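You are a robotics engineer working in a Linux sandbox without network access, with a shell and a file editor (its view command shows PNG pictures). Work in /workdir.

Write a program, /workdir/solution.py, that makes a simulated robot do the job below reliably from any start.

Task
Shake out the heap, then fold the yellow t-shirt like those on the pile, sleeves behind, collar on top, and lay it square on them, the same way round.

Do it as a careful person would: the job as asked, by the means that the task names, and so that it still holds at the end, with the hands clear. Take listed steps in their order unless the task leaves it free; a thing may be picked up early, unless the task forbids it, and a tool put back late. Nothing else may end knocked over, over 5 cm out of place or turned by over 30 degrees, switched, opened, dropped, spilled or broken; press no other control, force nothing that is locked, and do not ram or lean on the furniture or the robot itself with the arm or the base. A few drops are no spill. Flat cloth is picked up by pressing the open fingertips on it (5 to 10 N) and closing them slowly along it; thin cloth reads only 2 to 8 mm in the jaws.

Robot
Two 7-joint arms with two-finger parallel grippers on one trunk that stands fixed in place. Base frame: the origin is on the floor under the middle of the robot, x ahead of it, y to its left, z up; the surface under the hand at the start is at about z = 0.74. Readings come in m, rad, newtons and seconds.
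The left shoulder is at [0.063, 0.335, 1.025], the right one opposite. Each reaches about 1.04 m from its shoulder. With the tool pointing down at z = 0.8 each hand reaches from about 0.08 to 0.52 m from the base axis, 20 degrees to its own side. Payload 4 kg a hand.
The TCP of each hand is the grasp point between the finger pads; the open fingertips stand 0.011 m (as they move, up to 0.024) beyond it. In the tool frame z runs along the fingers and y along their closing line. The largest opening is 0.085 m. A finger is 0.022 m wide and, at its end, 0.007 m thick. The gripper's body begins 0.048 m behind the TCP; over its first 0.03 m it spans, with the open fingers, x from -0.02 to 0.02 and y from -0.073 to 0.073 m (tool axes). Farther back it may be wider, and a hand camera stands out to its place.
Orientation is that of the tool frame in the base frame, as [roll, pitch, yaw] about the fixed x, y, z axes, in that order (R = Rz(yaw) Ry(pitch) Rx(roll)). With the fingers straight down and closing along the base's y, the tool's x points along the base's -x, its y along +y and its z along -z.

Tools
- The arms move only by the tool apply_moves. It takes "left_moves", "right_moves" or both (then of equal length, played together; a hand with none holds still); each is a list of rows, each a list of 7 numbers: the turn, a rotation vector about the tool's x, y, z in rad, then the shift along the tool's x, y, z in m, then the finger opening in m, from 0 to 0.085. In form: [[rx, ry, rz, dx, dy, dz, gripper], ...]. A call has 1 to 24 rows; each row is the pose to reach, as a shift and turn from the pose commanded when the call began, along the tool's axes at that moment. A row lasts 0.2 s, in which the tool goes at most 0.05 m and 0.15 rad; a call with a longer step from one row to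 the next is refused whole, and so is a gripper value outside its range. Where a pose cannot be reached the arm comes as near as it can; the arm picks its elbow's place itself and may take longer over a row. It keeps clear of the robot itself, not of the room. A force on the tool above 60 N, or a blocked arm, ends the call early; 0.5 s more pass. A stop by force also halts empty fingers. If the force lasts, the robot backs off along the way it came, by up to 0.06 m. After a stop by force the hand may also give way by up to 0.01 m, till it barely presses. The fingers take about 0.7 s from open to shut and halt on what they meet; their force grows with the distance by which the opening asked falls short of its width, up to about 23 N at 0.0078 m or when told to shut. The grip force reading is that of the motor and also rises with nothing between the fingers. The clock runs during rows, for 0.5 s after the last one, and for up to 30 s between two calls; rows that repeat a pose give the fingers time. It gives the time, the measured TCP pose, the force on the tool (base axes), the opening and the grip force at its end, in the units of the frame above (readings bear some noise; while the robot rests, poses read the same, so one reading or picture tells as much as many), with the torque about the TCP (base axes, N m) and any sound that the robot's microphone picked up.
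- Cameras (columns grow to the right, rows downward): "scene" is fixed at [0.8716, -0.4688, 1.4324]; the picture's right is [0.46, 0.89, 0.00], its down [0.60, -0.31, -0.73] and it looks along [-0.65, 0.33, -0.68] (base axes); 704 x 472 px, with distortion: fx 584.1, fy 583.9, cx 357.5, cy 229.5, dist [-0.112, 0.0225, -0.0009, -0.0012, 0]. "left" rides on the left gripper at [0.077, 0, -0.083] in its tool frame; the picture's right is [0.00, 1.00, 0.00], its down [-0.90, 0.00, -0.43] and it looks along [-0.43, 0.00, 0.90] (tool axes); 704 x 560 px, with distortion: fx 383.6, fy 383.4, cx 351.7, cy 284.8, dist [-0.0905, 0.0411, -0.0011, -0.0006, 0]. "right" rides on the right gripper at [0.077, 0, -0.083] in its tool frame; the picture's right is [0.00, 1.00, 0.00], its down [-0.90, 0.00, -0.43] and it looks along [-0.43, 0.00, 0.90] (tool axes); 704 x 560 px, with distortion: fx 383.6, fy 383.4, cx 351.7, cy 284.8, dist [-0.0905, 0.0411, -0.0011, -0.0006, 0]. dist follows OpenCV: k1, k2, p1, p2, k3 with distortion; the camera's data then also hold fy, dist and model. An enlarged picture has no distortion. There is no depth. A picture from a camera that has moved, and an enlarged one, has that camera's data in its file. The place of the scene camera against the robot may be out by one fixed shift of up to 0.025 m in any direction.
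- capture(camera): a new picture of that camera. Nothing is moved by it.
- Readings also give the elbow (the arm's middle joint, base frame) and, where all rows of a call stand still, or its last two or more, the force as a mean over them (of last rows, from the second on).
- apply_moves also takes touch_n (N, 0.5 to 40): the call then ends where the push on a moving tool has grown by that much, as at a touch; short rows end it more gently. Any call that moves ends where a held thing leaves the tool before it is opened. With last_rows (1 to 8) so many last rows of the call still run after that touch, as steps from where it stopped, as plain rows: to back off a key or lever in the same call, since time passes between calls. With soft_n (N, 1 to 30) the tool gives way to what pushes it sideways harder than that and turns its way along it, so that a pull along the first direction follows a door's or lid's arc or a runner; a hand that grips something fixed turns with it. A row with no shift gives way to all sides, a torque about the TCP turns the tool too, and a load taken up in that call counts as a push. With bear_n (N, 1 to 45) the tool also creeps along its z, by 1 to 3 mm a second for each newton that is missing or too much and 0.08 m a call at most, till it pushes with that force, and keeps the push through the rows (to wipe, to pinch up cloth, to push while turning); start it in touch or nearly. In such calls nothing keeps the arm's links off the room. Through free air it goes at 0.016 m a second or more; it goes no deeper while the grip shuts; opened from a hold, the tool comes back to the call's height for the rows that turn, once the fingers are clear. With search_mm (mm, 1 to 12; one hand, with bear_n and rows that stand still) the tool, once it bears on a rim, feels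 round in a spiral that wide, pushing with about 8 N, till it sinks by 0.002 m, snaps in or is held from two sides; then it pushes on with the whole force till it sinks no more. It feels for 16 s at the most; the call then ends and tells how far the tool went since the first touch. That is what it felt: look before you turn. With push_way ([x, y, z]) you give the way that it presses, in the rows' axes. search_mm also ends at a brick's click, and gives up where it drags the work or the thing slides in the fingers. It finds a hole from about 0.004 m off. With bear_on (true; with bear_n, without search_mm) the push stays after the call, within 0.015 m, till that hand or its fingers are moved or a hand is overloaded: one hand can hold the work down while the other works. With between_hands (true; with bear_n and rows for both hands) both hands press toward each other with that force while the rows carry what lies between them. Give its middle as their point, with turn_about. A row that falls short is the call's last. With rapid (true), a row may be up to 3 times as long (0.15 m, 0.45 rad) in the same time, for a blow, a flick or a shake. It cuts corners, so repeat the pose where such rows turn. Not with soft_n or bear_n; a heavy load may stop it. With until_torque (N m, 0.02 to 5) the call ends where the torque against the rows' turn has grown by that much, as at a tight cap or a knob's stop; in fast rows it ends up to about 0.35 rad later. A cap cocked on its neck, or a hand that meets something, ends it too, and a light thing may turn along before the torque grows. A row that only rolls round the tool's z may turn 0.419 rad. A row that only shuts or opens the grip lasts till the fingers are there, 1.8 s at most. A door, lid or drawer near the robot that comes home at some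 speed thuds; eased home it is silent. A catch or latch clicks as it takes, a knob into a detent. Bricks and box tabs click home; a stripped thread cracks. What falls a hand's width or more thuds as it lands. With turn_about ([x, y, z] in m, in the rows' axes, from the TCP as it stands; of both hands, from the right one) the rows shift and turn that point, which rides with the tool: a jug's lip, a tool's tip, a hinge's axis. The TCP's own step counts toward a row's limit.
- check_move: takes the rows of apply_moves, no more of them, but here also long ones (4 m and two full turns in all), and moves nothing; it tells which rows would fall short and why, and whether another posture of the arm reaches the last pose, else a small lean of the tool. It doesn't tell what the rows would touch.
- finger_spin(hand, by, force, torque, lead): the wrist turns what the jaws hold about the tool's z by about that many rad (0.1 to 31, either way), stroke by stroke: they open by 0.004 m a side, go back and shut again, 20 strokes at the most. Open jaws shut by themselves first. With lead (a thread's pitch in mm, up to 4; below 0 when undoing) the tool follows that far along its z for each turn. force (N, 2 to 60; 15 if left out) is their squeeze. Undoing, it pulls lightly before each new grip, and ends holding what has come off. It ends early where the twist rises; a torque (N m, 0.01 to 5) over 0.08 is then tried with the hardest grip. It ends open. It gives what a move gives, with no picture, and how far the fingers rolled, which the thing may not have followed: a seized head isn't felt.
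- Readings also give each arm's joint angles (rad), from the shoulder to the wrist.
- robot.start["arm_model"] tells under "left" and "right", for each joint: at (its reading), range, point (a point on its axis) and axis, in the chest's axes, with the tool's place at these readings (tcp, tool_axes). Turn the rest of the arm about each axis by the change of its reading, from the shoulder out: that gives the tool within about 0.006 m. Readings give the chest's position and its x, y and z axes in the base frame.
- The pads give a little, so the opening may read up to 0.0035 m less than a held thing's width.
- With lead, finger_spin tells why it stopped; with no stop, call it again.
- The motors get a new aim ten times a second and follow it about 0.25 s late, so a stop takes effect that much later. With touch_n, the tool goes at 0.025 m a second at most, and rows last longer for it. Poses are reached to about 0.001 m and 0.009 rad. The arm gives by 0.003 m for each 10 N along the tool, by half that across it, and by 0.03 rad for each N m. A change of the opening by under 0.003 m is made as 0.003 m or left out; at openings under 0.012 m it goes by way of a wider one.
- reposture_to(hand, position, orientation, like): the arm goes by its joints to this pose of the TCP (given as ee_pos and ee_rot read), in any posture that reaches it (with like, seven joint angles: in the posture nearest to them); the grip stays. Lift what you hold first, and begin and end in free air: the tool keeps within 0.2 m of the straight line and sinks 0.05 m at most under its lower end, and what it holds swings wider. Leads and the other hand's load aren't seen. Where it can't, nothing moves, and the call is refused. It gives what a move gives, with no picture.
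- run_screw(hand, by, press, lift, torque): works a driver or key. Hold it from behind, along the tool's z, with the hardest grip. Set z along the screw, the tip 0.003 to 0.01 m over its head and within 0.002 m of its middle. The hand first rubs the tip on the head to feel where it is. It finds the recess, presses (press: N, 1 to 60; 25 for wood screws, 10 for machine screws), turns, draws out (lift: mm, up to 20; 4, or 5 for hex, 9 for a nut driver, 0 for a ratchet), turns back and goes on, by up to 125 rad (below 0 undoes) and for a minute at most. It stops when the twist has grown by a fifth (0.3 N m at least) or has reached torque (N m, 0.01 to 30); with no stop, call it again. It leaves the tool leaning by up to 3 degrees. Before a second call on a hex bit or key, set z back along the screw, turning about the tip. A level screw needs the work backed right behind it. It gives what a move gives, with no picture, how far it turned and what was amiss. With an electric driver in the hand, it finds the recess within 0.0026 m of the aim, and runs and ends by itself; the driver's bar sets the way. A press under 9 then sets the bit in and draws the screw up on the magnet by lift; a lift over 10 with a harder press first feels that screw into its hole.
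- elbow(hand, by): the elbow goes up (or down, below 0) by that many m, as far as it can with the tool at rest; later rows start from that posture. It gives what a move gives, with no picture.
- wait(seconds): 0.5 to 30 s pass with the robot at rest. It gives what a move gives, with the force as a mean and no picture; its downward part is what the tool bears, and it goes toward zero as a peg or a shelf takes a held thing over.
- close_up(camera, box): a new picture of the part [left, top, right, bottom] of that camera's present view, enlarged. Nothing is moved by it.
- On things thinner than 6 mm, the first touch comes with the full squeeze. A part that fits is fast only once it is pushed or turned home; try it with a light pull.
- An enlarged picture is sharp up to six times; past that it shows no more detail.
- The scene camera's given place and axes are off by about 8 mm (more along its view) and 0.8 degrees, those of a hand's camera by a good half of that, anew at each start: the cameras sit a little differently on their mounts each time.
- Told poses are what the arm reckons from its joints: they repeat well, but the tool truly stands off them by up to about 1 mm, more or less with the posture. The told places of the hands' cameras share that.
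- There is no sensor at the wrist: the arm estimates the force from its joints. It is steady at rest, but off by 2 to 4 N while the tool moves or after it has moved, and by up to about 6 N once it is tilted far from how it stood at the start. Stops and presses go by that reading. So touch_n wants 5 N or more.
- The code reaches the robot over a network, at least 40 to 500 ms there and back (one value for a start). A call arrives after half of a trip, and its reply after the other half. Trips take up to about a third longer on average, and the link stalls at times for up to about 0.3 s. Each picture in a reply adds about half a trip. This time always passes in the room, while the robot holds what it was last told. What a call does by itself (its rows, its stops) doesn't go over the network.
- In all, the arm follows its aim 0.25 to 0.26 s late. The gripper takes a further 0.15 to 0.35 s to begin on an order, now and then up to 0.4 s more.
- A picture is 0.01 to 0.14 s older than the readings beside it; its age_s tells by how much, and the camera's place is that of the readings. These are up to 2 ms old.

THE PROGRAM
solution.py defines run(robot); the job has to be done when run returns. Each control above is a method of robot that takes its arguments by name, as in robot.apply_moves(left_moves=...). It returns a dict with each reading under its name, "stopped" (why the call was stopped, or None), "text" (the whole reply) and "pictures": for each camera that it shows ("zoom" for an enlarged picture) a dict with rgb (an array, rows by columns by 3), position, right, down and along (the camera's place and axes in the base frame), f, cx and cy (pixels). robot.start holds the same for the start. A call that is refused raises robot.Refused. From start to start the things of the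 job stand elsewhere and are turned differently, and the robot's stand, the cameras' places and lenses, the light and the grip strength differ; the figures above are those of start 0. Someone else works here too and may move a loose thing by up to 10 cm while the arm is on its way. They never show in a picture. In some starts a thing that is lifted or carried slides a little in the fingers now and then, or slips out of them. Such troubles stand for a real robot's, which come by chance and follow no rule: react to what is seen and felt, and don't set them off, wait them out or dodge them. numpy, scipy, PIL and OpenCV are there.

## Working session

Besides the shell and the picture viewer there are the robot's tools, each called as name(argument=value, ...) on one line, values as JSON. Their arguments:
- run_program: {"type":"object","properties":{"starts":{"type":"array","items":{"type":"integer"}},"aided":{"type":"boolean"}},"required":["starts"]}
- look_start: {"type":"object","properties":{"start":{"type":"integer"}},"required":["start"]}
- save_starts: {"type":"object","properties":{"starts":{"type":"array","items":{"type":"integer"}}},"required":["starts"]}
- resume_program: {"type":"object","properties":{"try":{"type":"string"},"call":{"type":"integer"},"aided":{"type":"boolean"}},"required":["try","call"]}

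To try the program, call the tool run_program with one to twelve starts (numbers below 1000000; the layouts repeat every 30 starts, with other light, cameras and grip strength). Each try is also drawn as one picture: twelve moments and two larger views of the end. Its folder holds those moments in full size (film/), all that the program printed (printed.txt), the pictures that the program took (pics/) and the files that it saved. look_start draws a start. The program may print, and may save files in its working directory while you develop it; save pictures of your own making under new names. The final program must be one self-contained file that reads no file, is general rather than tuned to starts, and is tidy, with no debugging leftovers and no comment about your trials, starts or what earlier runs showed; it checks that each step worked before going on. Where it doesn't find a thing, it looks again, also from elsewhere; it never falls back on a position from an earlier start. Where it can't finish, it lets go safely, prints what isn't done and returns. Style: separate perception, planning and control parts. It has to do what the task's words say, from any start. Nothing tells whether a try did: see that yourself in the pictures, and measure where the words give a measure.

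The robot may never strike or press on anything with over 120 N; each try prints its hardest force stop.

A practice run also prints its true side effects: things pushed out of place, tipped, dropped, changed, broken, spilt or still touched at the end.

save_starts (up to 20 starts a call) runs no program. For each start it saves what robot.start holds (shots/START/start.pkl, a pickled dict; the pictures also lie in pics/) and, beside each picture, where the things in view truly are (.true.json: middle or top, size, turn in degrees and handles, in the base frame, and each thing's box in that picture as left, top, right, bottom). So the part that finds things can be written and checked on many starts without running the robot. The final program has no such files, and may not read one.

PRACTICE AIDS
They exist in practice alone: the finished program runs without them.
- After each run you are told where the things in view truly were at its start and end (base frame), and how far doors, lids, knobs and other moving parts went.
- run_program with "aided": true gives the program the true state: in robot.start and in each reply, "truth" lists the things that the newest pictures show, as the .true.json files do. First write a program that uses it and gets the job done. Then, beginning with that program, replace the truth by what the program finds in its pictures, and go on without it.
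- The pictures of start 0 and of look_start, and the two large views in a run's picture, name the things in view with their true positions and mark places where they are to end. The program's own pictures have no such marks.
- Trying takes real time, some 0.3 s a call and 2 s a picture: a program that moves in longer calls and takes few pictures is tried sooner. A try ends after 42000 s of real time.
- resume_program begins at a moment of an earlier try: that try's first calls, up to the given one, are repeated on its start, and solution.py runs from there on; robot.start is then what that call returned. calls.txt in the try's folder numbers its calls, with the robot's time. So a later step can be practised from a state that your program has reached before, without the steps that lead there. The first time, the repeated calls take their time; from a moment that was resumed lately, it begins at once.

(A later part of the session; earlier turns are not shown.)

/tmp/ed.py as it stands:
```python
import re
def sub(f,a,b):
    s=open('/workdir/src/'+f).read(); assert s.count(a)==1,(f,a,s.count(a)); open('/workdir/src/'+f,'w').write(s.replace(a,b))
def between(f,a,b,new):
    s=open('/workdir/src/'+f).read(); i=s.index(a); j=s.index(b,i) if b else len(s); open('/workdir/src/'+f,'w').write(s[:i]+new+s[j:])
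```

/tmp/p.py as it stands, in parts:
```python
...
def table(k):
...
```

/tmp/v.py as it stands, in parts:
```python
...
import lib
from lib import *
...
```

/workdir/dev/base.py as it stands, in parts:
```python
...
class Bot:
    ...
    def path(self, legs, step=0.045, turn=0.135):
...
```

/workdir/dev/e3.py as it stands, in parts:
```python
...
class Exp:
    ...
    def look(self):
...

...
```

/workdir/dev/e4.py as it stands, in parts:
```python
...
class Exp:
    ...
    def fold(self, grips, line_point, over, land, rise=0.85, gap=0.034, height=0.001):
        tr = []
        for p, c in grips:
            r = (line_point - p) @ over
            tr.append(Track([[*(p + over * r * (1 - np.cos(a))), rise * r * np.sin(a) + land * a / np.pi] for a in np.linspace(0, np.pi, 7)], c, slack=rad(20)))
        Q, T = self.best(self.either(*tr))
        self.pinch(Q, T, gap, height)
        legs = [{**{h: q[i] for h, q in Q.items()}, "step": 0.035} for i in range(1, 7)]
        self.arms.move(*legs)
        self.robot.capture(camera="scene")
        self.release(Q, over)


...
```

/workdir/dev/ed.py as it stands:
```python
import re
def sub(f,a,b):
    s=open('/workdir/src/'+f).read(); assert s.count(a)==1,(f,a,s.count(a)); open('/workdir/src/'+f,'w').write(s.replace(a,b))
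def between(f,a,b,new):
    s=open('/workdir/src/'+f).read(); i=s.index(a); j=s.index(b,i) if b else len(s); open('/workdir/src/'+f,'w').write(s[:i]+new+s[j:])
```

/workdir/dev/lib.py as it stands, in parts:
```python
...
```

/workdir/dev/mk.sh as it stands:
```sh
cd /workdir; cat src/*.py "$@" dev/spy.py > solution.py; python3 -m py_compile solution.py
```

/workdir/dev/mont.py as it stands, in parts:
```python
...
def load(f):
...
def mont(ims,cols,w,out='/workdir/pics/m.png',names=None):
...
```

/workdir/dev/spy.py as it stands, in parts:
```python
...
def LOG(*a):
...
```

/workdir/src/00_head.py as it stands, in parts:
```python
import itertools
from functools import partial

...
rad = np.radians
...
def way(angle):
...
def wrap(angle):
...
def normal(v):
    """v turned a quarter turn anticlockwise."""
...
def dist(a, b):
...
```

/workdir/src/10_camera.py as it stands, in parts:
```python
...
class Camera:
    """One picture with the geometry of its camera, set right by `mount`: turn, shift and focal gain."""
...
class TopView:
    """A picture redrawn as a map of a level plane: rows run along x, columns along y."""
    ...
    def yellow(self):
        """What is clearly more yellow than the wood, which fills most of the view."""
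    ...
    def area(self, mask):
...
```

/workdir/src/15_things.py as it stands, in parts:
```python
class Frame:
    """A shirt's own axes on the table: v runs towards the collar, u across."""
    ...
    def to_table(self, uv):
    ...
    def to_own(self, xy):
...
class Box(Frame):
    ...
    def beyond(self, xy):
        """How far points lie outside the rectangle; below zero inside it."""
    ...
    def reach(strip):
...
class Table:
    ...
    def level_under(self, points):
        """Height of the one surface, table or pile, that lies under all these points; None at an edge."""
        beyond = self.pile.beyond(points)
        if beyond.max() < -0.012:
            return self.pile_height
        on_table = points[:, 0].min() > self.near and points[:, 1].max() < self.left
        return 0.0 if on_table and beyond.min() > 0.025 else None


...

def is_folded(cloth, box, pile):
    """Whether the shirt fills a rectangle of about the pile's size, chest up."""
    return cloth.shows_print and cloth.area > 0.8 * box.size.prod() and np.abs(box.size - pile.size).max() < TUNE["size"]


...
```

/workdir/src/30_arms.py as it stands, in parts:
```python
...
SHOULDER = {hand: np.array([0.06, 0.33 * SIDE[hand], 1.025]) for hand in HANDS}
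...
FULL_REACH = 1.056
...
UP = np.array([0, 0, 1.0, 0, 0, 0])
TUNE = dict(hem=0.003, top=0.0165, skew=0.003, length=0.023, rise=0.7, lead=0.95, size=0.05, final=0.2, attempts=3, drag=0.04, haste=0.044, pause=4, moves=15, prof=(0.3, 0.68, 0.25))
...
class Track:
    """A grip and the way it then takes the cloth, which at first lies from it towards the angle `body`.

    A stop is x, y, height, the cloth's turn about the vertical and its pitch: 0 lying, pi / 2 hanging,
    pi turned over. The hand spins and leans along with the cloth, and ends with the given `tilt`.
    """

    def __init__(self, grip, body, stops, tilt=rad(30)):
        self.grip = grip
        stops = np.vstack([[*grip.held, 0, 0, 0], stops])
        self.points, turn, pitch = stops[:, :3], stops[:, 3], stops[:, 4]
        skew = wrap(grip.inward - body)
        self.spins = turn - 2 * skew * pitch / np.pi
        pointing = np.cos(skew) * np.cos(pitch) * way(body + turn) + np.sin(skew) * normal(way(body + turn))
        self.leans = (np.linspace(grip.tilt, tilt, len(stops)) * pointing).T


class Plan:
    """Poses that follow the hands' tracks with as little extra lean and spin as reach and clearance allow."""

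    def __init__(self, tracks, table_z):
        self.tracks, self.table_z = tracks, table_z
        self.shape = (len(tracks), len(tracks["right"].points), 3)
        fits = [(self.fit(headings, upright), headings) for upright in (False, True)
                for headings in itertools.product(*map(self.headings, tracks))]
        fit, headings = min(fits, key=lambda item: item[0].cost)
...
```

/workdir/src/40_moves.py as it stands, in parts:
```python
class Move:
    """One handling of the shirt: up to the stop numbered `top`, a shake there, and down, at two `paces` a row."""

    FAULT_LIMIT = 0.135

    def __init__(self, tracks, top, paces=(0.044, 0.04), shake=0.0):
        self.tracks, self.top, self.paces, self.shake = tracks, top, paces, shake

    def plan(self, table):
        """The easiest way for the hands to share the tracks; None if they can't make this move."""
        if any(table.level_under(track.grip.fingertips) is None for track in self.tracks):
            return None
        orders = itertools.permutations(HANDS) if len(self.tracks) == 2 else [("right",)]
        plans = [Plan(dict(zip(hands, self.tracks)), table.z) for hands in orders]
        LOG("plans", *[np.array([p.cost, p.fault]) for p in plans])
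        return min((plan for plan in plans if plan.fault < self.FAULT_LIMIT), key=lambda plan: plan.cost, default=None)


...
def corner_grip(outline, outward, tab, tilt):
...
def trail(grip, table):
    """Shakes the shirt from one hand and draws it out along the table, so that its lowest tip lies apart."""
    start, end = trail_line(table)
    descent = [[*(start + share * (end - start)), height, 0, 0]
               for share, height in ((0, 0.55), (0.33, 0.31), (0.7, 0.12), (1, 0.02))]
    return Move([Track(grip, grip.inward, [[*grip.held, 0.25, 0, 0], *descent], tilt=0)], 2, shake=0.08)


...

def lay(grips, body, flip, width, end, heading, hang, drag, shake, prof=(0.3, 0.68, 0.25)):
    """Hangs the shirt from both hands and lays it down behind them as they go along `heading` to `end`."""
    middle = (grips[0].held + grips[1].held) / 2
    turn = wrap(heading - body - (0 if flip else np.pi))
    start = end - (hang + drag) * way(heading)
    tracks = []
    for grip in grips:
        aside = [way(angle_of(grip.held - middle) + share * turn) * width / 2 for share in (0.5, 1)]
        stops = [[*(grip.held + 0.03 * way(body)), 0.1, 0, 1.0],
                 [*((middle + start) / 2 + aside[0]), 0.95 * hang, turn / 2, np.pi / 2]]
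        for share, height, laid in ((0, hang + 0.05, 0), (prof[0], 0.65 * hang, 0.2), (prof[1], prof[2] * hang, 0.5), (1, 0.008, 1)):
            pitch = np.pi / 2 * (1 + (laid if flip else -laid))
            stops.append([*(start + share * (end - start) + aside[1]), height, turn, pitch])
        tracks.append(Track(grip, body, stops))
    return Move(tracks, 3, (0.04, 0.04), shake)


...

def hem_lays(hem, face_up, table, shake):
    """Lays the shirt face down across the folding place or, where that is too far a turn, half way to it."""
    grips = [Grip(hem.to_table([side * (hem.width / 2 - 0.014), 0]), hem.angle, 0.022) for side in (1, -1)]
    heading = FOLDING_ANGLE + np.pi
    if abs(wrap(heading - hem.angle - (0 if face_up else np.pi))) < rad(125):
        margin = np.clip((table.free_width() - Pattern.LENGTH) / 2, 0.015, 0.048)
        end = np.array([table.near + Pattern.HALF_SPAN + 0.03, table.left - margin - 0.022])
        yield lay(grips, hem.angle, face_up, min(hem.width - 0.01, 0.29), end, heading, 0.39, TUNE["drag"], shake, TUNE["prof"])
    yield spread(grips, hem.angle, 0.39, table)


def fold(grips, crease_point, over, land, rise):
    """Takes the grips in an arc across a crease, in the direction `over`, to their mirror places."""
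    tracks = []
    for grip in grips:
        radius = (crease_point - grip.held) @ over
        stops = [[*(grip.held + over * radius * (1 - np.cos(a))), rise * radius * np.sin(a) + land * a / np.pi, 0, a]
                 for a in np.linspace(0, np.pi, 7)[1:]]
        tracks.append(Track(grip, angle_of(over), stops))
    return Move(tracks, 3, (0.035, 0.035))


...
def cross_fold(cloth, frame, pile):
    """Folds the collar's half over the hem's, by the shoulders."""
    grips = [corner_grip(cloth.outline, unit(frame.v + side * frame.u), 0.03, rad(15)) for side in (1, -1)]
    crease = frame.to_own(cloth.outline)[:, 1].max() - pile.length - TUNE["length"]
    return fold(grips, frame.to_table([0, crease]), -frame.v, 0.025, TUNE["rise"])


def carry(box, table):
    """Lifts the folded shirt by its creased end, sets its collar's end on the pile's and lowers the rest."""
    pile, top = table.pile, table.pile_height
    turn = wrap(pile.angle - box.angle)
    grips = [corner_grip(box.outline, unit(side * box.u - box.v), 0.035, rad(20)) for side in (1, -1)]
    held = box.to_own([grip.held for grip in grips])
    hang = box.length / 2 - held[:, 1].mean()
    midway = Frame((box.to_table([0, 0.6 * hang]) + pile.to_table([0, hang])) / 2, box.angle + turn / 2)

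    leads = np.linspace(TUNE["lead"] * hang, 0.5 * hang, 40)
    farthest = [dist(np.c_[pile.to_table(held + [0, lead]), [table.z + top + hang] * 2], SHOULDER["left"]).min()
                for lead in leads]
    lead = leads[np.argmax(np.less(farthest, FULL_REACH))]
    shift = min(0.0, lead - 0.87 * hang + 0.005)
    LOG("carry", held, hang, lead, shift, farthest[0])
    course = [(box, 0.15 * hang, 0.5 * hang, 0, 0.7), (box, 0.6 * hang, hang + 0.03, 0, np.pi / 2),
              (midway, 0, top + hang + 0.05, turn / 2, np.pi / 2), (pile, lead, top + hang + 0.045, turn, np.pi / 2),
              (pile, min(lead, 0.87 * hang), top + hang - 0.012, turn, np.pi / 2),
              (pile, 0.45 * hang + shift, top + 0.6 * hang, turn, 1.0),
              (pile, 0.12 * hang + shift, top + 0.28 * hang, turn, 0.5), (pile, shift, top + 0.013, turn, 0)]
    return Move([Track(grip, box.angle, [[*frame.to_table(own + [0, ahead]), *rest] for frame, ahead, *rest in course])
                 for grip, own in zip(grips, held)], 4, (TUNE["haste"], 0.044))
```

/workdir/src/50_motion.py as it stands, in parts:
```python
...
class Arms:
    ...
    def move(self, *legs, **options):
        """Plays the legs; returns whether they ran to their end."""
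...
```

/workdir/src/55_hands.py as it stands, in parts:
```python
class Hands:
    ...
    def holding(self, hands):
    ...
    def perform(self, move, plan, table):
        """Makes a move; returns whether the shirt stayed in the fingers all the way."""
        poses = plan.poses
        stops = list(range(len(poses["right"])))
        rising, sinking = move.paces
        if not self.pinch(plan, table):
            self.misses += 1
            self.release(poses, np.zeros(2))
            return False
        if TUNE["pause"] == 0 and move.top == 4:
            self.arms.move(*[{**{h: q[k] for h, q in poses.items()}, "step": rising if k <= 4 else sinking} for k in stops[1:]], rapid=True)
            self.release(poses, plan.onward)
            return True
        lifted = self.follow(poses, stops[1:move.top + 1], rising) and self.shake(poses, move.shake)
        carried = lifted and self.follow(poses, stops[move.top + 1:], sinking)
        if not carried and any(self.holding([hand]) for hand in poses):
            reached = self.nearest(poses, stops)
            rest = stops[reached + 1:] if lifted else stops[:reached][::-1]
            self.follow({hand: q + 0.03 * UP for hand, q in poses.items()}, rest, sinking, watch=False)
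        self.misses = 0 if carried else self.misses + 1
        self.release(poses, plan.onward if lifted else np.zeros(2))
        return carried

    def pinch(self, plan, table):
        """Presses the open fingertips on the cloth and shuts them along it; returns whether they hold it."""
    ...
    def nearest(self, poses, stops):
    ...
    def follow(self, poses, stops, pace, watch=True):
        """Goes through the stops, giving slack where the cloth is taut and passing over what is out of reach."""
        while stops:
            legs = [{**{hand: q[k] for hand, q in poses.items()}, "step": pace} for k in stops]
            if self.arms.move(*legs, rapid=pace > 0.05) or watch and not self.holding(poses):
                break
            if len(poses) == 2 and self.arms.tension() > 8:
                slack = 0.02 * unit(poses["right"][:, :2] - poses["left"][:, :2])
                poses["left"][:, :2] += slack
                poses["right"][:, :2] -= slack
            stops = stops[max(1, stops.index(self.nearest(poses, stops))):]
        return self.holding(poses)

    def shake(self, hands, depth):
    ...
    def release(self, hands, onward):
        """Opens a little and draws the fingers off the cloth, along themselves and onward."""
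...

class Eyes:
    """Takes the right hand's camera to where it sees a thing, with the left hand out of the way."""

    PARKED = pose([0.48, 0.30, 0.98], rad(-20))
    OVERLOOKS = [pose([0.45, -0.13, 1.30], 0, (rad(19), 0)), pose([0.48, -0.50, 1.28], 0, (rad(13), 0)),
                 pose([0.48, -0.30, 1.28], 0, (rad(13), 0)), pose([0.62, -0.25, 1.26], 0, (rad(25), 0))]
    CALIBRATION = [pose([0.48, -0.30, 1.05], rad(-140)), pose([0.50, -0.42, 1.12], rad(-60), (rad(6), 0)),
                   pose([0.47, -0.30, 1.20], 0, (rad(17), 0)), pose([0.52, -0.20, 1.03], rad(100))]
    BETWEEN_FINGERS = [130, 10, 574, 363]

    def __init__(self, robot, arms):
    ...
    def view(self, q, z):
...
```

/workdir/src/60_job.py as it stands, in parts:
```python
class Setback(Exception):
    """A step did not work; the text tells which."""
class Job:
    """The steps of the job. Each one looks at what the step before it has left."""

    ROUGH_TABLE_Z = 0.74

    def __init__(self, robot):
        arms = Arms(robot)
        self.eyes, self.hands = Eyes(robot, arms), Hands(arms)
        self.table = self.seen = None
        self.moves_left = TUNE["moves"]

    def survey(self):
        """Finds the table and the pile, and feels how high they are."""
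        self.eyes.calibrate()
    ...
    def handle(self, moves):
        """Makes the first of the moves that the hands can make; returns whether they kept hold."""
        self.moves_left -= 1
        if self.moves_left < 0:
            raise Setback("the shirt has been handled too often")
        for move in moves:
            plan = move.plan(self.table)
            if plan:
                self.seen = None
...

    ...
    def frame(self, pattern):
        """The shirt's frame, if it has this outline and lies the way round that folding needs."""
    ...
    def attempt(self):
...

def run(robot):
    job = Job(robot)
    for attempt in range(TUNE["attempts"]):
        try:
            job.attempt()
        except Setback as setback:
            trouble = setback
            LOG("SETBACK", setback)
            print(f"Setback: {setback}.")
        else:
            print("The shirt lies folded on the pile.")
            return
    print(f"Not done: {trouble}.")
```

View /workdir/pics/m.png

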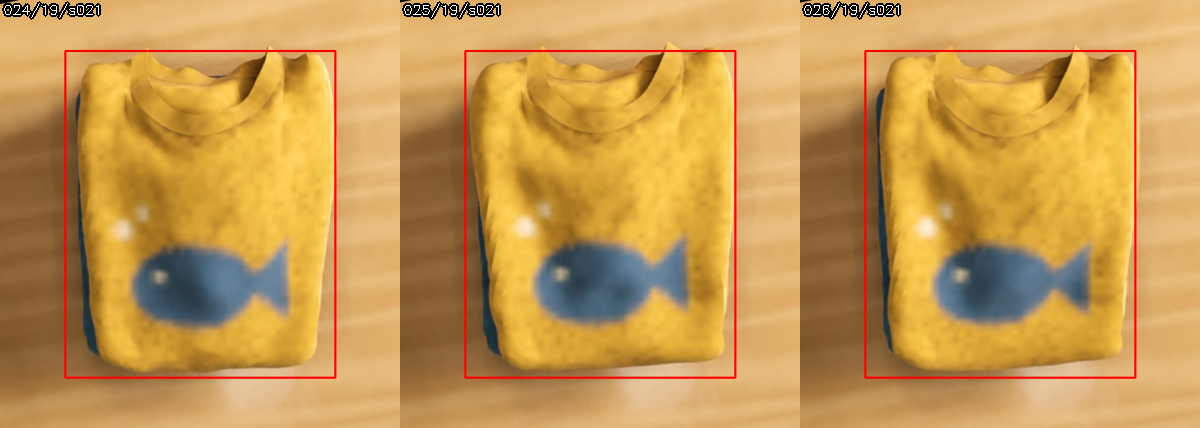

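```bash
cd /workdir && grep -h -e ^bundle runs/01[89]_*/log.txt | cut -d']' -f2- ; grep -h ^FINAL runs/019_*/log.txt; python3 -c "
import numpy as np
p=np.load('dev/piles.npy'); p[:,2]=np.degrees(p[:,2]); print(p.round(3))"; grep -h SETBACK runs/01[789]_*/log.txt | sort | uniq -c; grep -l -i -e slip -e "left the" -e thud runs/0*/log.txt
```

```text
 447.5214 [0.1647, 0.2274] 0.905 True
 448.9425 [0.1793, 0.2227] 0.9321 True
 445.937 [0.1868, 0.2316] 0.8943 True
 447.0244 [0.1807, 0.2191] 0.891 True
 445.7162 [0.1712, 0.2241] 0.9338 True
 448.785 [0.1747, 0.226] 0.9252 True
 445.2442 [0.1673, 0.223] 0.8952 True
 447.3503 [0.1697, 0.225] 0.8864 True
 89.3074 [0.1701, 0.2233] 0.9381 True
 445.0041 [0.1684, 0.2205] 0.9234 True
 445.641 [0.1712, 0.2254] 0.9045 True
 447.4841 [0.1718, 0.2357] 0.9072 True
 449.5952 [0.1699, 0.218] 0.9287 True
 449.371 [0.1562, 0.2232] 0.9228 True
 447.9871 [0.1695, 0.2252] 0.9205 True
 452.0783 [0.1715, 0.2266] 0.9218 True
 448.5653 [0.1587, 0.2111] 0.9344 True
 447.6082 [0.1721, 0.2244] 0.9134 True
 446.4148 [0.1751, 0.2188] 0.9261 True
 446.765 [0.1694, 0.2256] 0.908 True
 448.3324 [0.1707, 0.221] 0.9189 True
FINAL [[0.0176, -0.0072], [0.0073, 0.0096]] [0.1994, 0.2144] 0.0
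FINAL [[0.022, 0.0037], [0.0045, 0.0083]] [0.2034, 0.2268] 0.0
FINAL [[0.0151, 0.001], [0.0099, 0.009]] [0.2043, 0.2275] 0.0
FINAL [[0.0039, 0.0022], [0.0032, 0.0119]] [0.185, 0.2296] 0.0
FINAL [[0.0196, -0.0011], [0.0014, 0.0085]] [0.1966, 0.2205] 0.0
FINAL [[0.0108, 0.0017], [0.0099, 0.0073]] [0.1993, 0.2255] 0.0
FINAL [[0.0158, -0.0117], [0.0103, 0.0123]] [0.2052, 0.2186] 0.0
FINAL [[0.0062, 0.0035], [-0.0029, 0.0022]] [0.1759, 0.2156] 0.0
FINAL [[0.0217, 0.0073], [0.0079, 0.0063]] [0.2063, 0.2283] 0.0
FINAL [[0.0219, 0.0047], [0.0084, 0.0006]] [0.2082, 0.2207] 0.0
FINAL [[0.0261, 0.0035], [0.0028, 0.0093]] [0.2054, 0.2269] 0.0
FINAL [[0.0164, -0.0061], [0.0126, 0.0109]] [0.2056, 0.2201] 0.0
[[  0.473  -0.551  22.   ]
 [  0.503  -0.609   2.   ]
 [  0.528  -0.525  -6.   ]
 [  0.503  -0.588 -11.   ]
 [  0.505  -0.546 -14.   ]
 [  0.498  -0.59   10.   ]
 [  0.461  -0.559  14.   ]
 [  0.498  -0.611  28.   ]
 [  0.534  -0.605  -9.   ]
 [  0.533  -0.588 -23.   ]
 [  0.453  -0.568  14.   ]
 [  0.473  -0.607  20.   ]
 [  0.502  -0.545  -9.   ]
 [  0.536  -0.548  -5.   ]
 [  0.479  -0.601  14.   ]
 [  0.488  -0.551   2.   ]
 [  0.475  -0.53    4.   ]
 [  0.488  -0.612 -23.   ]
 [  0.501  -0.574   7.   ]
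 [  0.545  -0.567 -12.   ]]
      1 SETBACK a fold did not come out straight
     10 SETBACK the shirt does not lie flat and face down
      4 SETBACK the shirt has been handled too often
     19 SETBACK the shirt is not shaken out
      1 SETBACK the table or the pile could not be felt
runs/017_start7/log.txt
```

```bash
cd /workdir && cat dev/fake.py | head -80; cat shots/3/*.true.json | head -c 1800; for k in $(seq 0 19); do python3 - <<E
import json,glob
t=json.load(open(glob.glob('shots/$k/**/*scene*.true.json',recursive=True)[0]))
t=t if isinstance(t,list) else t.get('things',t)
print($k,[(x['name'],x.get('size')) for x in t])
E
done
```

```text
"""Dry run: ideal kinematic robot, replays stored pictures; catches exceptions and refused rows."""
import sys,pickle,numpy as np,importlib.util,os,time,glob
sys.path.insert(0,'/workdir/dev')
from lib import loadp
from scipy.spatial.transform import Rotation as R
P=lambda r,n:loadp(glob.glob(f'/workdir/runs/{r}_start10/s{n:03d}*')[0])
class Fake:
    class Refused(Exception): pass
    def __init__(s):
        s.start=pickle.load(open('/workdir/shots/10/start.pkl','rb')); s.r=dict(s.start); s.r['text']=''
        s.seq=[P('005',n) for n in (12,20,28,37,46)]+[P('014',n) for n in (5,14,23,32,48)]; s.k=0; s.cal=[P('008',n) for n in (3,5,7,9)]
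    def apply_moves(s,rapid=False,**kw):
        s.r=dict(s.r); s.r['stopped']=None
        if sys._getframe(3).f_code.co_name=='release': s.k+=1
        for h in ('left','right'):
            if h+'_moves' not in kw: continue
            m=np.array(kw[h+'_moves']); assert 1<=len(m)<=24
            mm=np.vstack([np.zeros(7),m]); k=3 if rapid else 1
            assert np.linalg.norm(np.diff(mm[:,3:6],axis=0),axis=1).max()<=.05*k
            rr=R.from_rotvec(mm[:,:3]); assert (rr[:-1].inv()*rr[1:]).magnitude().max()<=.15*k
            R0=R.from_euler('xyz',s.r[h+'_ee_rot'])
            p=np.array(s.r[h+'_ee_pos'])+R0.apply(m[-1,3:6])
            if kw.get('touch_n')==8: p[2]=.764 if p[1]>-.42 else .806; s.r['stopped']='touch'
            s.r[h+'_ee_pos']=p.tolist(); s.r[h+'_ee_rot']=(R0*rr[-1]).as_euler('xyz').tolist(); s.r[h+'_gripper_width']=max(m[-1,6],.004)
        s.r['t']+=len(m)*.2+.7
        return s.r
    def reposture_to(s,hand,position,orientation,like):
        s.r=dict(s.r); s.r['stopped']=None; s.r[hand+'_ee_pos']=position; s.r[hand+'_ee_rot']=orientation; s.r['t']+=3; return s.r
    def pic(s,d): return {'pictures':{'right':d['pic'],'left':d['pic'],'zoom':d['pic']},'truth':d['truth']}
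    def capture(s,camera): return s.pic(s.cal.pop() if s.cal else s.seq[0])
    def close_up(s,camera,box): return s.pic(P('014',36) if s.r['right_ee_pos'][1]<-.4 and s.k<9 else s.seq[min(s.k,9)])
if __name__=='__main__':
    sp=importlib.util.spec_from_file_location('s','/workdir/solution.py'); m=importlib.util.module_from_spec(sp); sp.loader.exec_module(m)
    os.makedirs('/tmp/fake',exist_ok=True); os.chdir('/tmp/fake'); open('log.txt','w')
    m.run(Fake())
0 [('yellow t-shirt', None), ('folded blue t-shirt', [0.189, 0.229, 0.021]), ('folded red t-shirt', [0.189, 0.229, 0.021])]
1 [('yellow t-shirt', None), ('folded blue t-shirt', [0.189, 0.229, 0.021])]
2 [('yellow t-shirt', None), ('folded blue t-shirt', [0.189, 0.229, 0.021]), ('folded red t-shirt', [0.189, 0.229, 0.021])]
3 [('yellow t-shirt', None), ('folded blue t-shirt', [0.189, 0.229, 0.021]), ('folded red t-shirt', [0.189, 0.229, 0.021])]
4 [('yellow t-shirt', None), ('folded blue t-shirt', [0.189, 0.229, 0.021]), ('folded red t-shirt', [0.189, 0.229, 0.021])]
5 [('yellow t-shirt', None), ('folded blue t-shirt', [0.189, 0.229, 0.021]), ('folded red t-shirt', [0.189, 0.229, 0.021])]
6 [('yellow t-shirt', None), ('folded blue t-shirt', [0.189, 0.229, 0.021]), ('folded red t-shirt', [0.189, 0.229, 0.021])]
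7 [('yellow t-shirt', None), ('folded blue t-shirt', [0.189, 0.229, 0.021]), ('folded red t-shirt', [0.189, 0.229, 0.021])]
8 [('yellow t-shirt', None), ('folded blue t-shirt', [0.189, 0.229, 0.021]), ('folded red t-shirt', [0.189, 0.229, 0.021])]
9 [('yellow t-shirt', None), ('folded blue t-shirt', [0.189, 0.229, 0.021]), ('folded red t-shirt', [0.189, 0.229, 0.021])]
10 [('yellow t-shirt', None), ('folded blue t-shirt', [0.189, 0.229, 0.021]), ('folded red t-shirt', [0.189, 0.229, 0.021])]
11 [('yellow t-shirt', None), ('folded blue t-shirt', [0.189, 0.229, 0.021]), ('folded red t-shirt', [0.189, 0.229, 0.021])]
12 [('yellow t-shirt', None), ('folded blue t-shirt', [0.189, 0.229, 0.021]), ('folded red t-shirt', [0.189, 0.229, 0.021])]
13 [('yellow t-shirt', None), ('folded blue t-shirt', [0.189, 0.229, 0.021]), ('folded red t-shirt', [0.189, 0.229, 0.021])]
14 [('yellow t-shirt', None), ('folded blue t-shirt', [0.189, 0.229, 0.021]), ('folded red t-shirt', [0.189, 0.229, 0.021])]
15 [('yellow t-shirt', None), ('folded blue t-shirt', [0.189, 0.229, 0.021]), ('folded red t-shirt', [0.189, 0.229, 0.021])]
16 [('yellow t-shirt', None), ('folded blue t-shirt', [0.189, 0.229, 0.021]), ('folded red t-shirt', [0.189, 0.229, 0.021])]
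17 [('yellow t-shirt', None), ('folded blue t-shirt', [0.189, 0.229, 0.021]), ('folded red t-shirt', [0.189, 0.229, 0.021])]
18 [('yellow t-shirt', None), ('folded blue t-shirt', [0.189, 0.229, 0.021]), ('folded red t-shirt', [0.189, 0.229, 0.021])]
19 [('yellow t-shirt', None), ('folded blue t-shirt', [0.189, 0.229, 0.021]), ('folded red t-shirt', [0.189, 0.229, 0.021])]cat: 'shots/3/*.true.json': No such file or directory
```

```bash
cd /workdir && cat > /tmp/e.py <<'E'
import sys; sys.path.insert(0,'/workdir/dev')
from ed import *
sub('00_head.py','import itertools\n','''"""Shakes out a heaped t-shirt, folds it like those on the pile and lays it square on them.

Perception redraws the right hand's pictures as maps of the table and finds the pile and the shirt in them.
Planning chooses where to pinch the cloth, the way it is to go and poses that both arms can reach.
Control moves the arms and runs the steps, each of which is checked by feel and by a new look.
"""

import itertools
''')
between('30_arms.py','TUNE = ','\n','TUNE = dict(hem=0.001, top=0.010, skew=0.002, length=0.023, toe=30, stretch=0.004, aside=0.004, moves=26, again=0)')
between('30_arms.py','    A stop is x, y, height','class Plan','''    A stop is x, y, height, the cloth's turn about the vertical and its pitch: 0 lying, pi / 2 hanging,
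    pi turned over. The hand spins and leans along with the cloth, and ends with the given `tilt`.
    While the cloth hangs, the fingers point by a further angle `toe` to the left of `body`.
    """

    def __init__(self, grip, body, stops, tilt=rad(30), toe=0.0):
        self.grip = grip
        stops = np.vstack([[*grip.held, 0, 0, 0], stops])
        self.points, turn, pitch = stops[:, :3], stops[:, 3], stops[:, 4]
        skew = wrap(grip.inward - body)
        self.spins = turn - 2 * skew * pitch / np.pi
        tilts = np.linspace(grip.tilt, tilt, len(stops))
        ahead, aside = tilts * np.cos(skew) * np.cos(pitch), tilts * np.sin(skew) + toe * np.sin(pitch)
        self.leans = (ahead * way(body + turn) + aside * normal(way(body + turn))).T


''')
between('40_moves.py','    """One handling of the shirt','    def plan','''    """One handling of the shirt: up to the stop numbered `top`, a shake there, and down, at `pace` a row."""

    FAULT_LIMIT = 0.135

    def __init__(self, tracks, top, pace, shake=0.0):
        self.tracks, self.top, self.pace, self.shake = tracks, top, pace, shake

''')
sub('40_moves.py',"tilt=0)], 2, shake=0.08)","tilt=0)], 2, 0.042, shake=0.08)")
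sub('40_moves.py',", shake, prof=(0.3, 0.68, 0.25)):",", shake):")
sub('40_moves.py',"        for share, height, laid in ((0, hang + 0.05, 0), (prof[0], 0.65 * hang, 0.2), (prof[1], prof[2] * hang, 0.5), (1, 0.008, 1)):","        for share, height, laid in descent:")
sub('40_moves.py',"    start = end - (hang + drag) * way(heading)\n","    start = end - (hang + drag) * way(heading)\n    descent = ((0, hang + 0.05, 0), (0.3, 0.65 * hang, 0.2), (0.68, 0.25 * hang, 0.5), (1, 0.008, 1))\n")
sub('40_moves.py',"Move(tracks, 3, (0.04, 0.04), shake)","Move(tracks, 3, 0.04, shake)")
sub('40_moves.py','TUNE["drag"], shake, TUNE["prof"])','0.04, shake)')
sub('40_moves.py',"Move(tracks, 3, (0.035, 0.035))","Move(tracks, 3, 0.035)")
sub('40_moves.py','TUNE["rise"]','0.7')
between('40_moves.py','def carry',None,'''def carry(box, table):
    """Lifts the folded shirt by its creased end, sets its collar's end on the pile's and lowers the rest.

    The fingers toe in, which keeps the folded sides from swinging out. The left hand, reaching across, leans
    the more of the two: it grips more askew, and it pushes the shirt to the right, so the aim is a little left.
    """
    top, turn = table.pile_height, wrap(table.pile.angle - box.angle)
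    goal = Frame(table.pile.to_table([-TUNE["aside"], 0]), table.pile.angle)
    grips = [corner_grip(box.outline, -way(box.angle + skew), 0.035, rad(20)) for skew in rad([25, -45])]
    held = box.to_own([grip.held for grip in grips]) + [[TUNE["stretch"], 0], [-TUNE["stretch"], 0]]
    hang = box.length / 2 - held[:, 1].mean()
    midway = Frame((box.to_table([0, 0.6 * hang]) + goal.to_table([0, hang])) / 2, box.angle + turn / 2)

    leads = np.linspace(0.95 * hang, 0.5 * hang, 40)
    reaches = [dist([*goal.to_table(held[1] + [0, lead]), table.z + top + hang], SHOULDER["left"]) for lead in leads]
    lead = leads[np.argmax(np.less(reaches, FULL_REACH))]
    short = min(0.0, lead - 0.87 * hang + 0.005)
    LOG("carry", held, hang, lead, short, reaches[0])
    course = [(box, 0.15 * hang, 0.5 * hang, 0, 0.7), (box, 0.6 * hang, hang + 0.03, 0, np.pi / 2),
              (midway, 0, top + hang + 0.05, turn / 2, np.pi / 2), (goal, lead, top + hang + 0.045, turn, np.pi / 2),
              (goal, min(lead, 0.87 * hang), top + hang - 0.012, turn, np.pi / 2),
              (goal, 0.45 * hang + short, top + 0.6 * hang, turn, 1.0),
              (goal, 0.12 * hang + short, top + 0.28 * hang, turn, 0.5), (goal, short, top + 0.013, turn, 0)]
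    tracks = []
    for grip, own, toe in zip(grips, held, rad([40, -TUNE["toe"] + 18])):
        stops = [[*frame.to_table(own + [0, ahead]), *rest] for frame, ahead, *rest in course]
        tracks.append(Track(grip, box.angle, stops, toe=toe))
    return Move(tracks, 4, 0.044)
''')
between('55_hands.py','        rising, sinking = move.paces','        self.misses = 0 if','''        if not self.pinch(plan, table):
            self.misses += 1
            self.release(poses, np.zeros(2))
            return False
        lifted = self.follow(poses, stops[1:move.top + 1], move.pace) and self.shake(poses, move.shake)
        carried = lifted and self.follow(poses, stops[move.top + 1:], move.pace)
        if not carried and any(self.holding([hand]) for hand in poses):
            reached = self.nearest(poses, stops)
            rest = stops[reached + 1:] if lifted else stops[:reached][::-1]
            self.follow({hand: q + 0.03 * UP for hand, q in poses.items()}, rest, move.pace, watch=False)
''')
sub('55_hands.py',"self.arms.move(*legs, rapid=pace > 0.05)","self.arms.move(*legs)")
sub('15_things.py',"if beyond.max() < -0.012:","if beyond.max() < -0.04:")
between('15_things.py','def is_folded',None,'''def has_pile_size(size, pile):
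    """The pile's rounded edges make its top look smaller than it is, so more is allowed above than below."""
    return np.all((size > pile.size - 0.014) & (size < pile.size + 0.028))


def is_folded(cloth, box, pile):
    """Whether the shirt fills a rectangle of about the pile's size, chest up."""
    return cloth.shows_print and cloth.area > 0.86 * box.size.prod() and has_pile_size(box.size, pile)


def lies_square(cloth, pile):
    """Whether the shirt's edges follow those of the pile, and the pile is still where it was."""
    own = pile.to_own(cloth.outline)
    overhangs = np.array([own.max(0), -own.min(0)]) - pile.size / 2
    astray = cloth.view.area(cloth.view.blue & (pile.beyond(cloth.view.xy) > 0.025))
    LOG("FINAL", overhangs, np.ptp(own, axis=0), astray, cloth.area / np.ptp(own, axis=0).prod())
    return np.abs(overhangs).max() < 0.02 and has_pile_size(np.ptp(own, axis=0), pile) and astray < 3e-4
''')
between('60_job.py','def run',None,'''def run(robot):
    job = Job(robot)
    for _ in range(Job.ATTEMPTS):
        try:
            job.attempt()
        except Setback as setback:
            trouble = str(setback)
        except robot.Refused as refusal:
            trouble = f"a move was refused ({refusal})"
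            with contextlib.suppress(robot.Refused):
                job.hands.put_down(job.table.z + job.table.pile_height if job.table else Job.ROUGH_TABLE_Z)
        else:
            print("The shirt lies folded on the pile.")
            return
        LOG("SETBACK", trouble)
        print(f"Setback: {trouble}.")
    print(f"Not done: the shirt does not lie folded on the pile, since {trouble}.")
''')
sub('60_job.py',"    ROUGH_TABLE_Z = 0.74\n","    ROUGH_TABLE_Z = 0.74\n    ATTEMPTS = 12\n")
sub('00_head.py','import itertools\n','import contextlib\nimport itertools\n')
sub('55_hands.py','''

class Eyes:''','''
    def put_down(self, z):
        """Lowers whatever the hands hold to just above a surface, and lets go."""
        poses = {hand: state[:6] for hand, state in self.arms.state.items() if state[6] < self.EMPTY}
        if poses:
            self.arms.move({hand: q - max(0, q[2] - z - 0.08) * UP for hand, q in poses.items()}, touch_n=12)
            self.release(poses, np.zeros(2))


class Eyes:''')
E
python3 /tmp/e.py && sh dev/mk.sh && python3 dev/fake.py; grep -v -e '^#' /tmp/fake/log.txt | cut -c1-170 | head -50; grep -i -B3 -A3 -e slip -e "left the" -e thud runs/017_start7/log.txt | cut -c1-250
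```

```text
Setback: the shirt does not lie square on the pile.
Setback: the hands can't get at the shirt as it lies.
Setback: the hands can't get at the shirt as it lies.
Setback: the hands can't get at the shirt as it lies.
Setback: the hands can't get at the shirt as it lies.
Setback: the shirt has been handled too often.
Setback: the shirt has been handled too often.
Setback: the shirt has been handled too often.
Setback: the shirt has been handled too often.
Setback: the shirt has been handled too often.
Setback: the shirt has been handled too often.
Setback: the shirt has been handled too often.
Not done: the shirt does not lie folded on the pile, since the shirt has been handled too often.
mount [0.0016, -0.0005, -0.0133, 0.0018, 0.0014, 0.0097, -0.0016]
table 0.74 [0.2885, 0.149] 0.782 [0.452, -0.5675] [0.1806, 0.2198]
plans [0.168, 0.0014]
plans [0.1666, 0.0008]
plans [0.0426, 0.0003] [500.7196, 1.4504]
hem 0.0316 0.0908
plans [0.2393, 0.0017] [21.2859, 0.2364]
hem 0.0119 0.1127
pile (array([ 0.4537, -0.5673]), np.float64(14.4), array([0.1748, 0.2125])) True
hem 0.0119 0.1127
plans [0.1417, 0.0016] [8.5167, 0.0641]
frame [0.5752, 0.0962] 267.7186 0.8419
frame [0.5752, 0.0962] 267.7186 0.8419
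edges 0.2351 0.3356
plans [0.0319, 0.0054] [270.3313, 0.9541]
frame [0.6271, 0.0954] 266.202 2.1402
frame [0.5697, 0.0956] 268.6585 0.4216
edges 0.2409 0.346
plans [0.0442, 0.0019] [192.2955, 0.9443]
frame [0.5831, 0.0999] 266.2118 5.3996
frame [0.5633, 0.0989] 269.5557 2.9369
frame [0.5773, 0.1004] 266.8392 0.3461
plans [0.5154, 0.011] [3.3311, 0.0272]
pile (array([ 0.4537, -0.5673]), np.float64(14.4), array([0.1748, 0.2125])) True
bundle [0.5663, 0.0026] 440.6974 [0.1825, 0.2133] 0.9405 True
carry [[0.0677, -0.0741], [-0.0579, -0.0762]] 0.1818 0.1727 0.0 0.9424
plans [294.0964, 0.5722] [0.1384, 0.0006]
FINAL [[0.0236, 0.0043], [-0.0003, -0.0005]] [0.1981, 0.2163] 0.0 0.7211
SETBACK the shirt does not lie square on the pile
plans [0.1491, 0.0009]
plans [0.1491, 0.0009]
plans [0.1491, 0.0009]
SETBACK the hands can't get at the shirt as it lies
plans [0.1491, 0.0009]
plans [0.1491, 0.0009]
plans [0.1491, 0.0009]
SETBACK the hands can't get at the shirt as it lies
plans [0.1491, 0.0009]
plans [0.1491, 0.0009]
plans [0.1491, 0.0009]
SETBACK the hands can't get at the shirt as it lies
plans [0.1491, 0.0009]
plans [0.1491, 0.0009]
plans [0.1491, 0.0009]
SETBACK the hands can't get at the shirt as it lies
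plans [0.1491, 0.0009]
SETBACK the shirt has been handled too often
SETBACK the shirt has been handled too often
SETBACK the shirt has been handled too often
SETBACK the shirt has been handled too often
#425 apply_moves pinch t=1280.3 real=7500 rows=11 r[0.416, 0.147, 0.764] F3.3 w0.0308 sw2 
#426 apply_moves pinch t=1283.2 real=7546 rows=11 l[0.697, 0.157, 0.766] F1.2 w0.0308 sw4 
#427 apply_moves pinch t=1286.0 real=7599 rows=6 l[0.698, 0.155, 0.765] F2.3 w0.0052 sw4 r[0.415, 0.142, 0.766] F6.9 w0.004 sw2 
#428 apply_moves follow t=1287.4 real=7618 rows=16 l[0.695, 0.119, 0.846] F-0.1 w0.0 sw5 SHORT 0.488 [0.134, 0.883, -0.08, 1.225, -0.347, 0.834, -0.003] r[0.417, 0.106, 0.848] F0.1 w0.004 sw4 SHORT 0.485 [0.867, 0.799, -0.051, 1.311, 0.065, 1.058, -0
#429 apply_moves follow t=1288.8 real=7629 rows=3 l[0.699, 0.143, 0.765] F-0.1 w0.0 sw4 r[0.417, 0.134, 0.769] F7.1 w0.004 sw2 
#430 apply_moves release t=1291.9 real=7662 rows=7 l[0.696, 0.157, 0.854] F-0.7 w0.028 sw3 r[0.414, 0.136, 0.854] F0.5 w0.028 sw2 
#431 reposture_to travel t=1294.5 real=7668 rows= l[0.479, 0.3, 0.98] F-0.5 w0.028 sw1 
```

```bash
cd /workdir && cat > /tmp/e.py <<'E'
import sys; sys.path.insert(0,'/workdir/dev')
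from ed import *
sub('60_job.py','''        self.moves_left -= 1
        if self.moves_left < 0:
            raise Setback("the shirt has been handled too often")
''','')
sub('60_job.py','''        self.moves_left = TUNE["moves"]
''','')
sub('60_job.py','ATTEMPTS = 12','ATTEMPTS = 10')
E
python3 /tmp/e.py; cat > dev/w.py <<'E'


class Enough(BaseException):
    pass


_run0, _handle0, _square0 = run, Job.handle, lies_square


def _handle(self, moves):
    TUNE["moves"] -= 1
    if TUNE["moves"] < 0:
        raise Enough
    return _handle0(self, moves)


def lies_square(*a):
    ok = _square0(*a)
    TUNE["again"] -= 1
    return ok and TUNE["again"] < 0


Job.handle = _handle


def run(robot):
    v = VARIANTS.get(round(float(robot.start["pictures"]["scene"]["position"][0]), 4), {})
    TUNE.update(v)
    LOG("VAR", v)
    try:
        _run0(robot)
    except Enough:
        print("enough")
E
cat > dev/var.py <<'E'
# var.py "starts:dict" ... -> dev/v.py   (then: sh dev/mk.sh dev/v.py dev/w.py)
import sys,pickle
o={}
for a in sys.argv[1:]:
    ks,d=a.split(':',1)
    for k in ks.split(','):
        s=pickle.load(open(f'/workdir/shots/{k}/start.pkl','rb')); o.setdefault(round(float(s['pictures']['scene']['position'][0]),4),{}).update(eval(f'dict({d})'))
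open('/workdir/dev/v.py','w').write(f'\n\nVARIANTS = {o}\n')
print(len(o))
E
```

```text
(no output)
```

save_starts(starts=[30,31,33,34,35,36,37,38,39,41,44,47])

```text
shots/30: start.pkl, pics/000_scene.true.json, pics/000_right.true.json, pics/000_left.true.json
shots/31: start.pkl, pics/000_scene.true.json, pics/000_right.true.json, pics/000_left.true.json
shots/33: start.pkl, pics/000_scene.true.json, pics/000_right.true.json, pics/000_left.true.json
shots/34: start.pkl, pics/000_scene.true.json, pics/000_right.true.json, pics/000_left.true.json
shots/35: start.pkl, pics/000_scene.true.json, pics/000_right.true.json, pics/000_left.true.json
shots/36: start.pkl, pics/000_scene.true.json, pics/000_right.true.json, pics/000_left.true.json
shots/37: start.pkl, pics/000_scene.true.json, pics/000_right.true.json, pics/000_left.true.json
shots/38: start.pkl, pics/000_scene.true.json, pics/000_right.true.json, pics/000_left.true.json
shots/39: start.pkl, pics/000_scene.true.json, pics/000_right.true.json, pics/000_left.true.json
shots/41: start.pkl, pics/000_scene.true.json, pics/000_right.true.json, pics/000_left.true.json
shots/44: start.pkl, pics/000_scene.true.json, pics/000_right.true.json, pics/000_left.true.json
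shots/47: start.pkl, pics/000_scene.true.json, pics/000_right.true.json, pics/000_left.true.json
```

```bash
cd /workdir && python3 dev/var.py "30,31,33,34,35,36,37,38,39,41,44,47:moves=21" "31,34,36,38,41,47:hem=0.0,top=0.006" "30,31,37,38:toe=48" "30,34,35,39,44,47:again=1" && sh dev/mk.sh dev/v.py dev/w.py && python3 dev/fake.py | head -3; python3 - <<'E'
import sys; sys.path.insert(0,'dev')
from lib import *
ims=[];n=[]
for k in [30,31,33,34,35,36,37,38,39,41,44,47]:
    s=pickle.load(open(f'shots/{k}/start.pkl','rb')); ims.append(s['pictures']['right']['rgb'][...,::-1].copy()); n.append(str(k))
mont(ims,6,250,names=n)
E
```

```text
12
Setback: the shirt does not lie square on the pile.
Setback: the hands can't get at the shirt as it lies.
Setback: the hands can't get at the shirt as it lies.
```

View /workdir/pics/m.png

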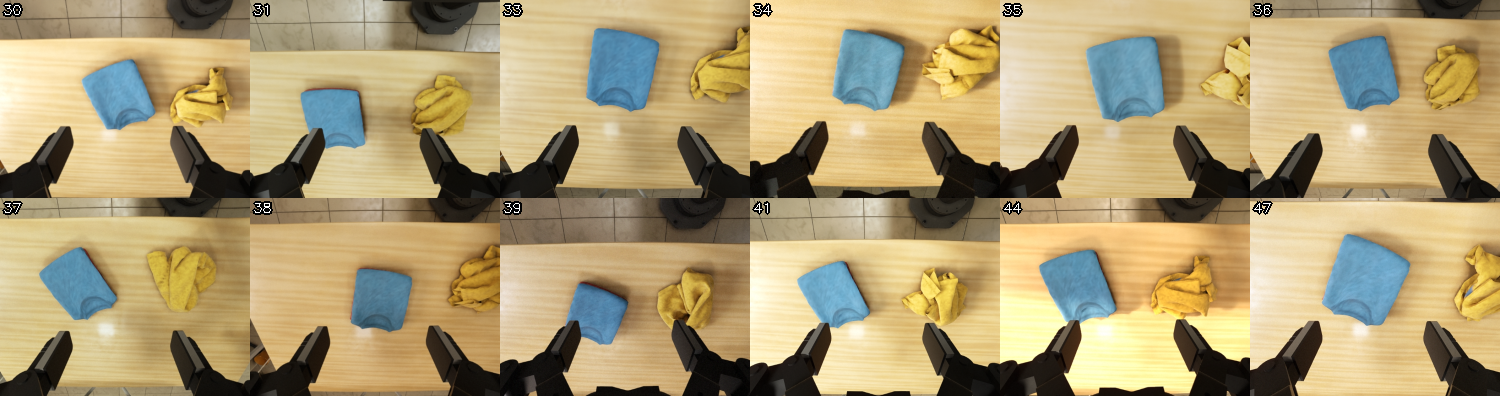

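```bash
cd /workdir && cat dev/starts.py; python3 - <<'E'
import sys; sys.path.insert(0,'dev')
from lib import *
ims=[];n=[]
for k in [44,30,35]:
  for h in ('right','left'):
    s=pickle.load(open(f'shots/{k}/start.pkl','rb')); v=TopView(Camera(s['pictures'][h]),.75)
    im=v.rgb[...,::-1].copy(); ims.append(im.copy()); im[v.yellow()]=(0,0,255); ims.append(im); n+=[f'{k}{h}','']
    rgb=s['pictures'][h]['rgb']; print(k,h,[rgb[r-3:r+3,340:360].mean((0,1)).round().tolist() for r in (120,250,350,450,520)], (rgb[...,0]>=253).mean().round(2))
mont(ims,4,380,names=n)
E
```

```text
STARTS = [0.8716, 0.7892, 0.8185, 0.8762, 0.7131, 0.7985, 0.9906, 0.8846, 0.7242, 0.8527, 0.7023, 1.0153]
44 right [[241.0, 192.0, 120.0], [226.0, 174.0, 105.0], [255.0, 251.0, 176.0], [254.0, 248.0, 166.0], [255.0, 253.0, 185.0]] 0.38
44 left [[151.0, 116.0, 67.0], [232.0, 199.0, 133.0], [238.0, 204.0, 134.0], [241.0, 206.0, 134.0], [132.0, 112.0, 81.0]] 0.0
30 right [[237.0, 208.0, 146.0], [108.0, 165.0, 198.0], [69.0, 109.0, 135.0], [228.0, 199.0, 140.0], [223.0, 194.0, 133.0]] 0.08
30 left [[198.0, 176.0, 122.0], [190.0, 166.0, 114.0], [194.0, 170.0, 115.0], [191.0, 162.0, 106.0], [191.0, 164.0, 110.0]] 0.0
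35 right [[106.0, 156.0, 180.0], [105.0, 156.0, 180.0], [210.0, 184.0, 130.0], [214.0, 187.0, 128.0], [218.0, 194.0, 141.0]] 0.0
35 left [[203.0, 182.0, 123.0], [197.0, 172.0, 113.0], [210.0, 192.0, 136.0], [205.0, 182.0, 122.0], [203.0, 178.0, 117.0]] 0.0
```

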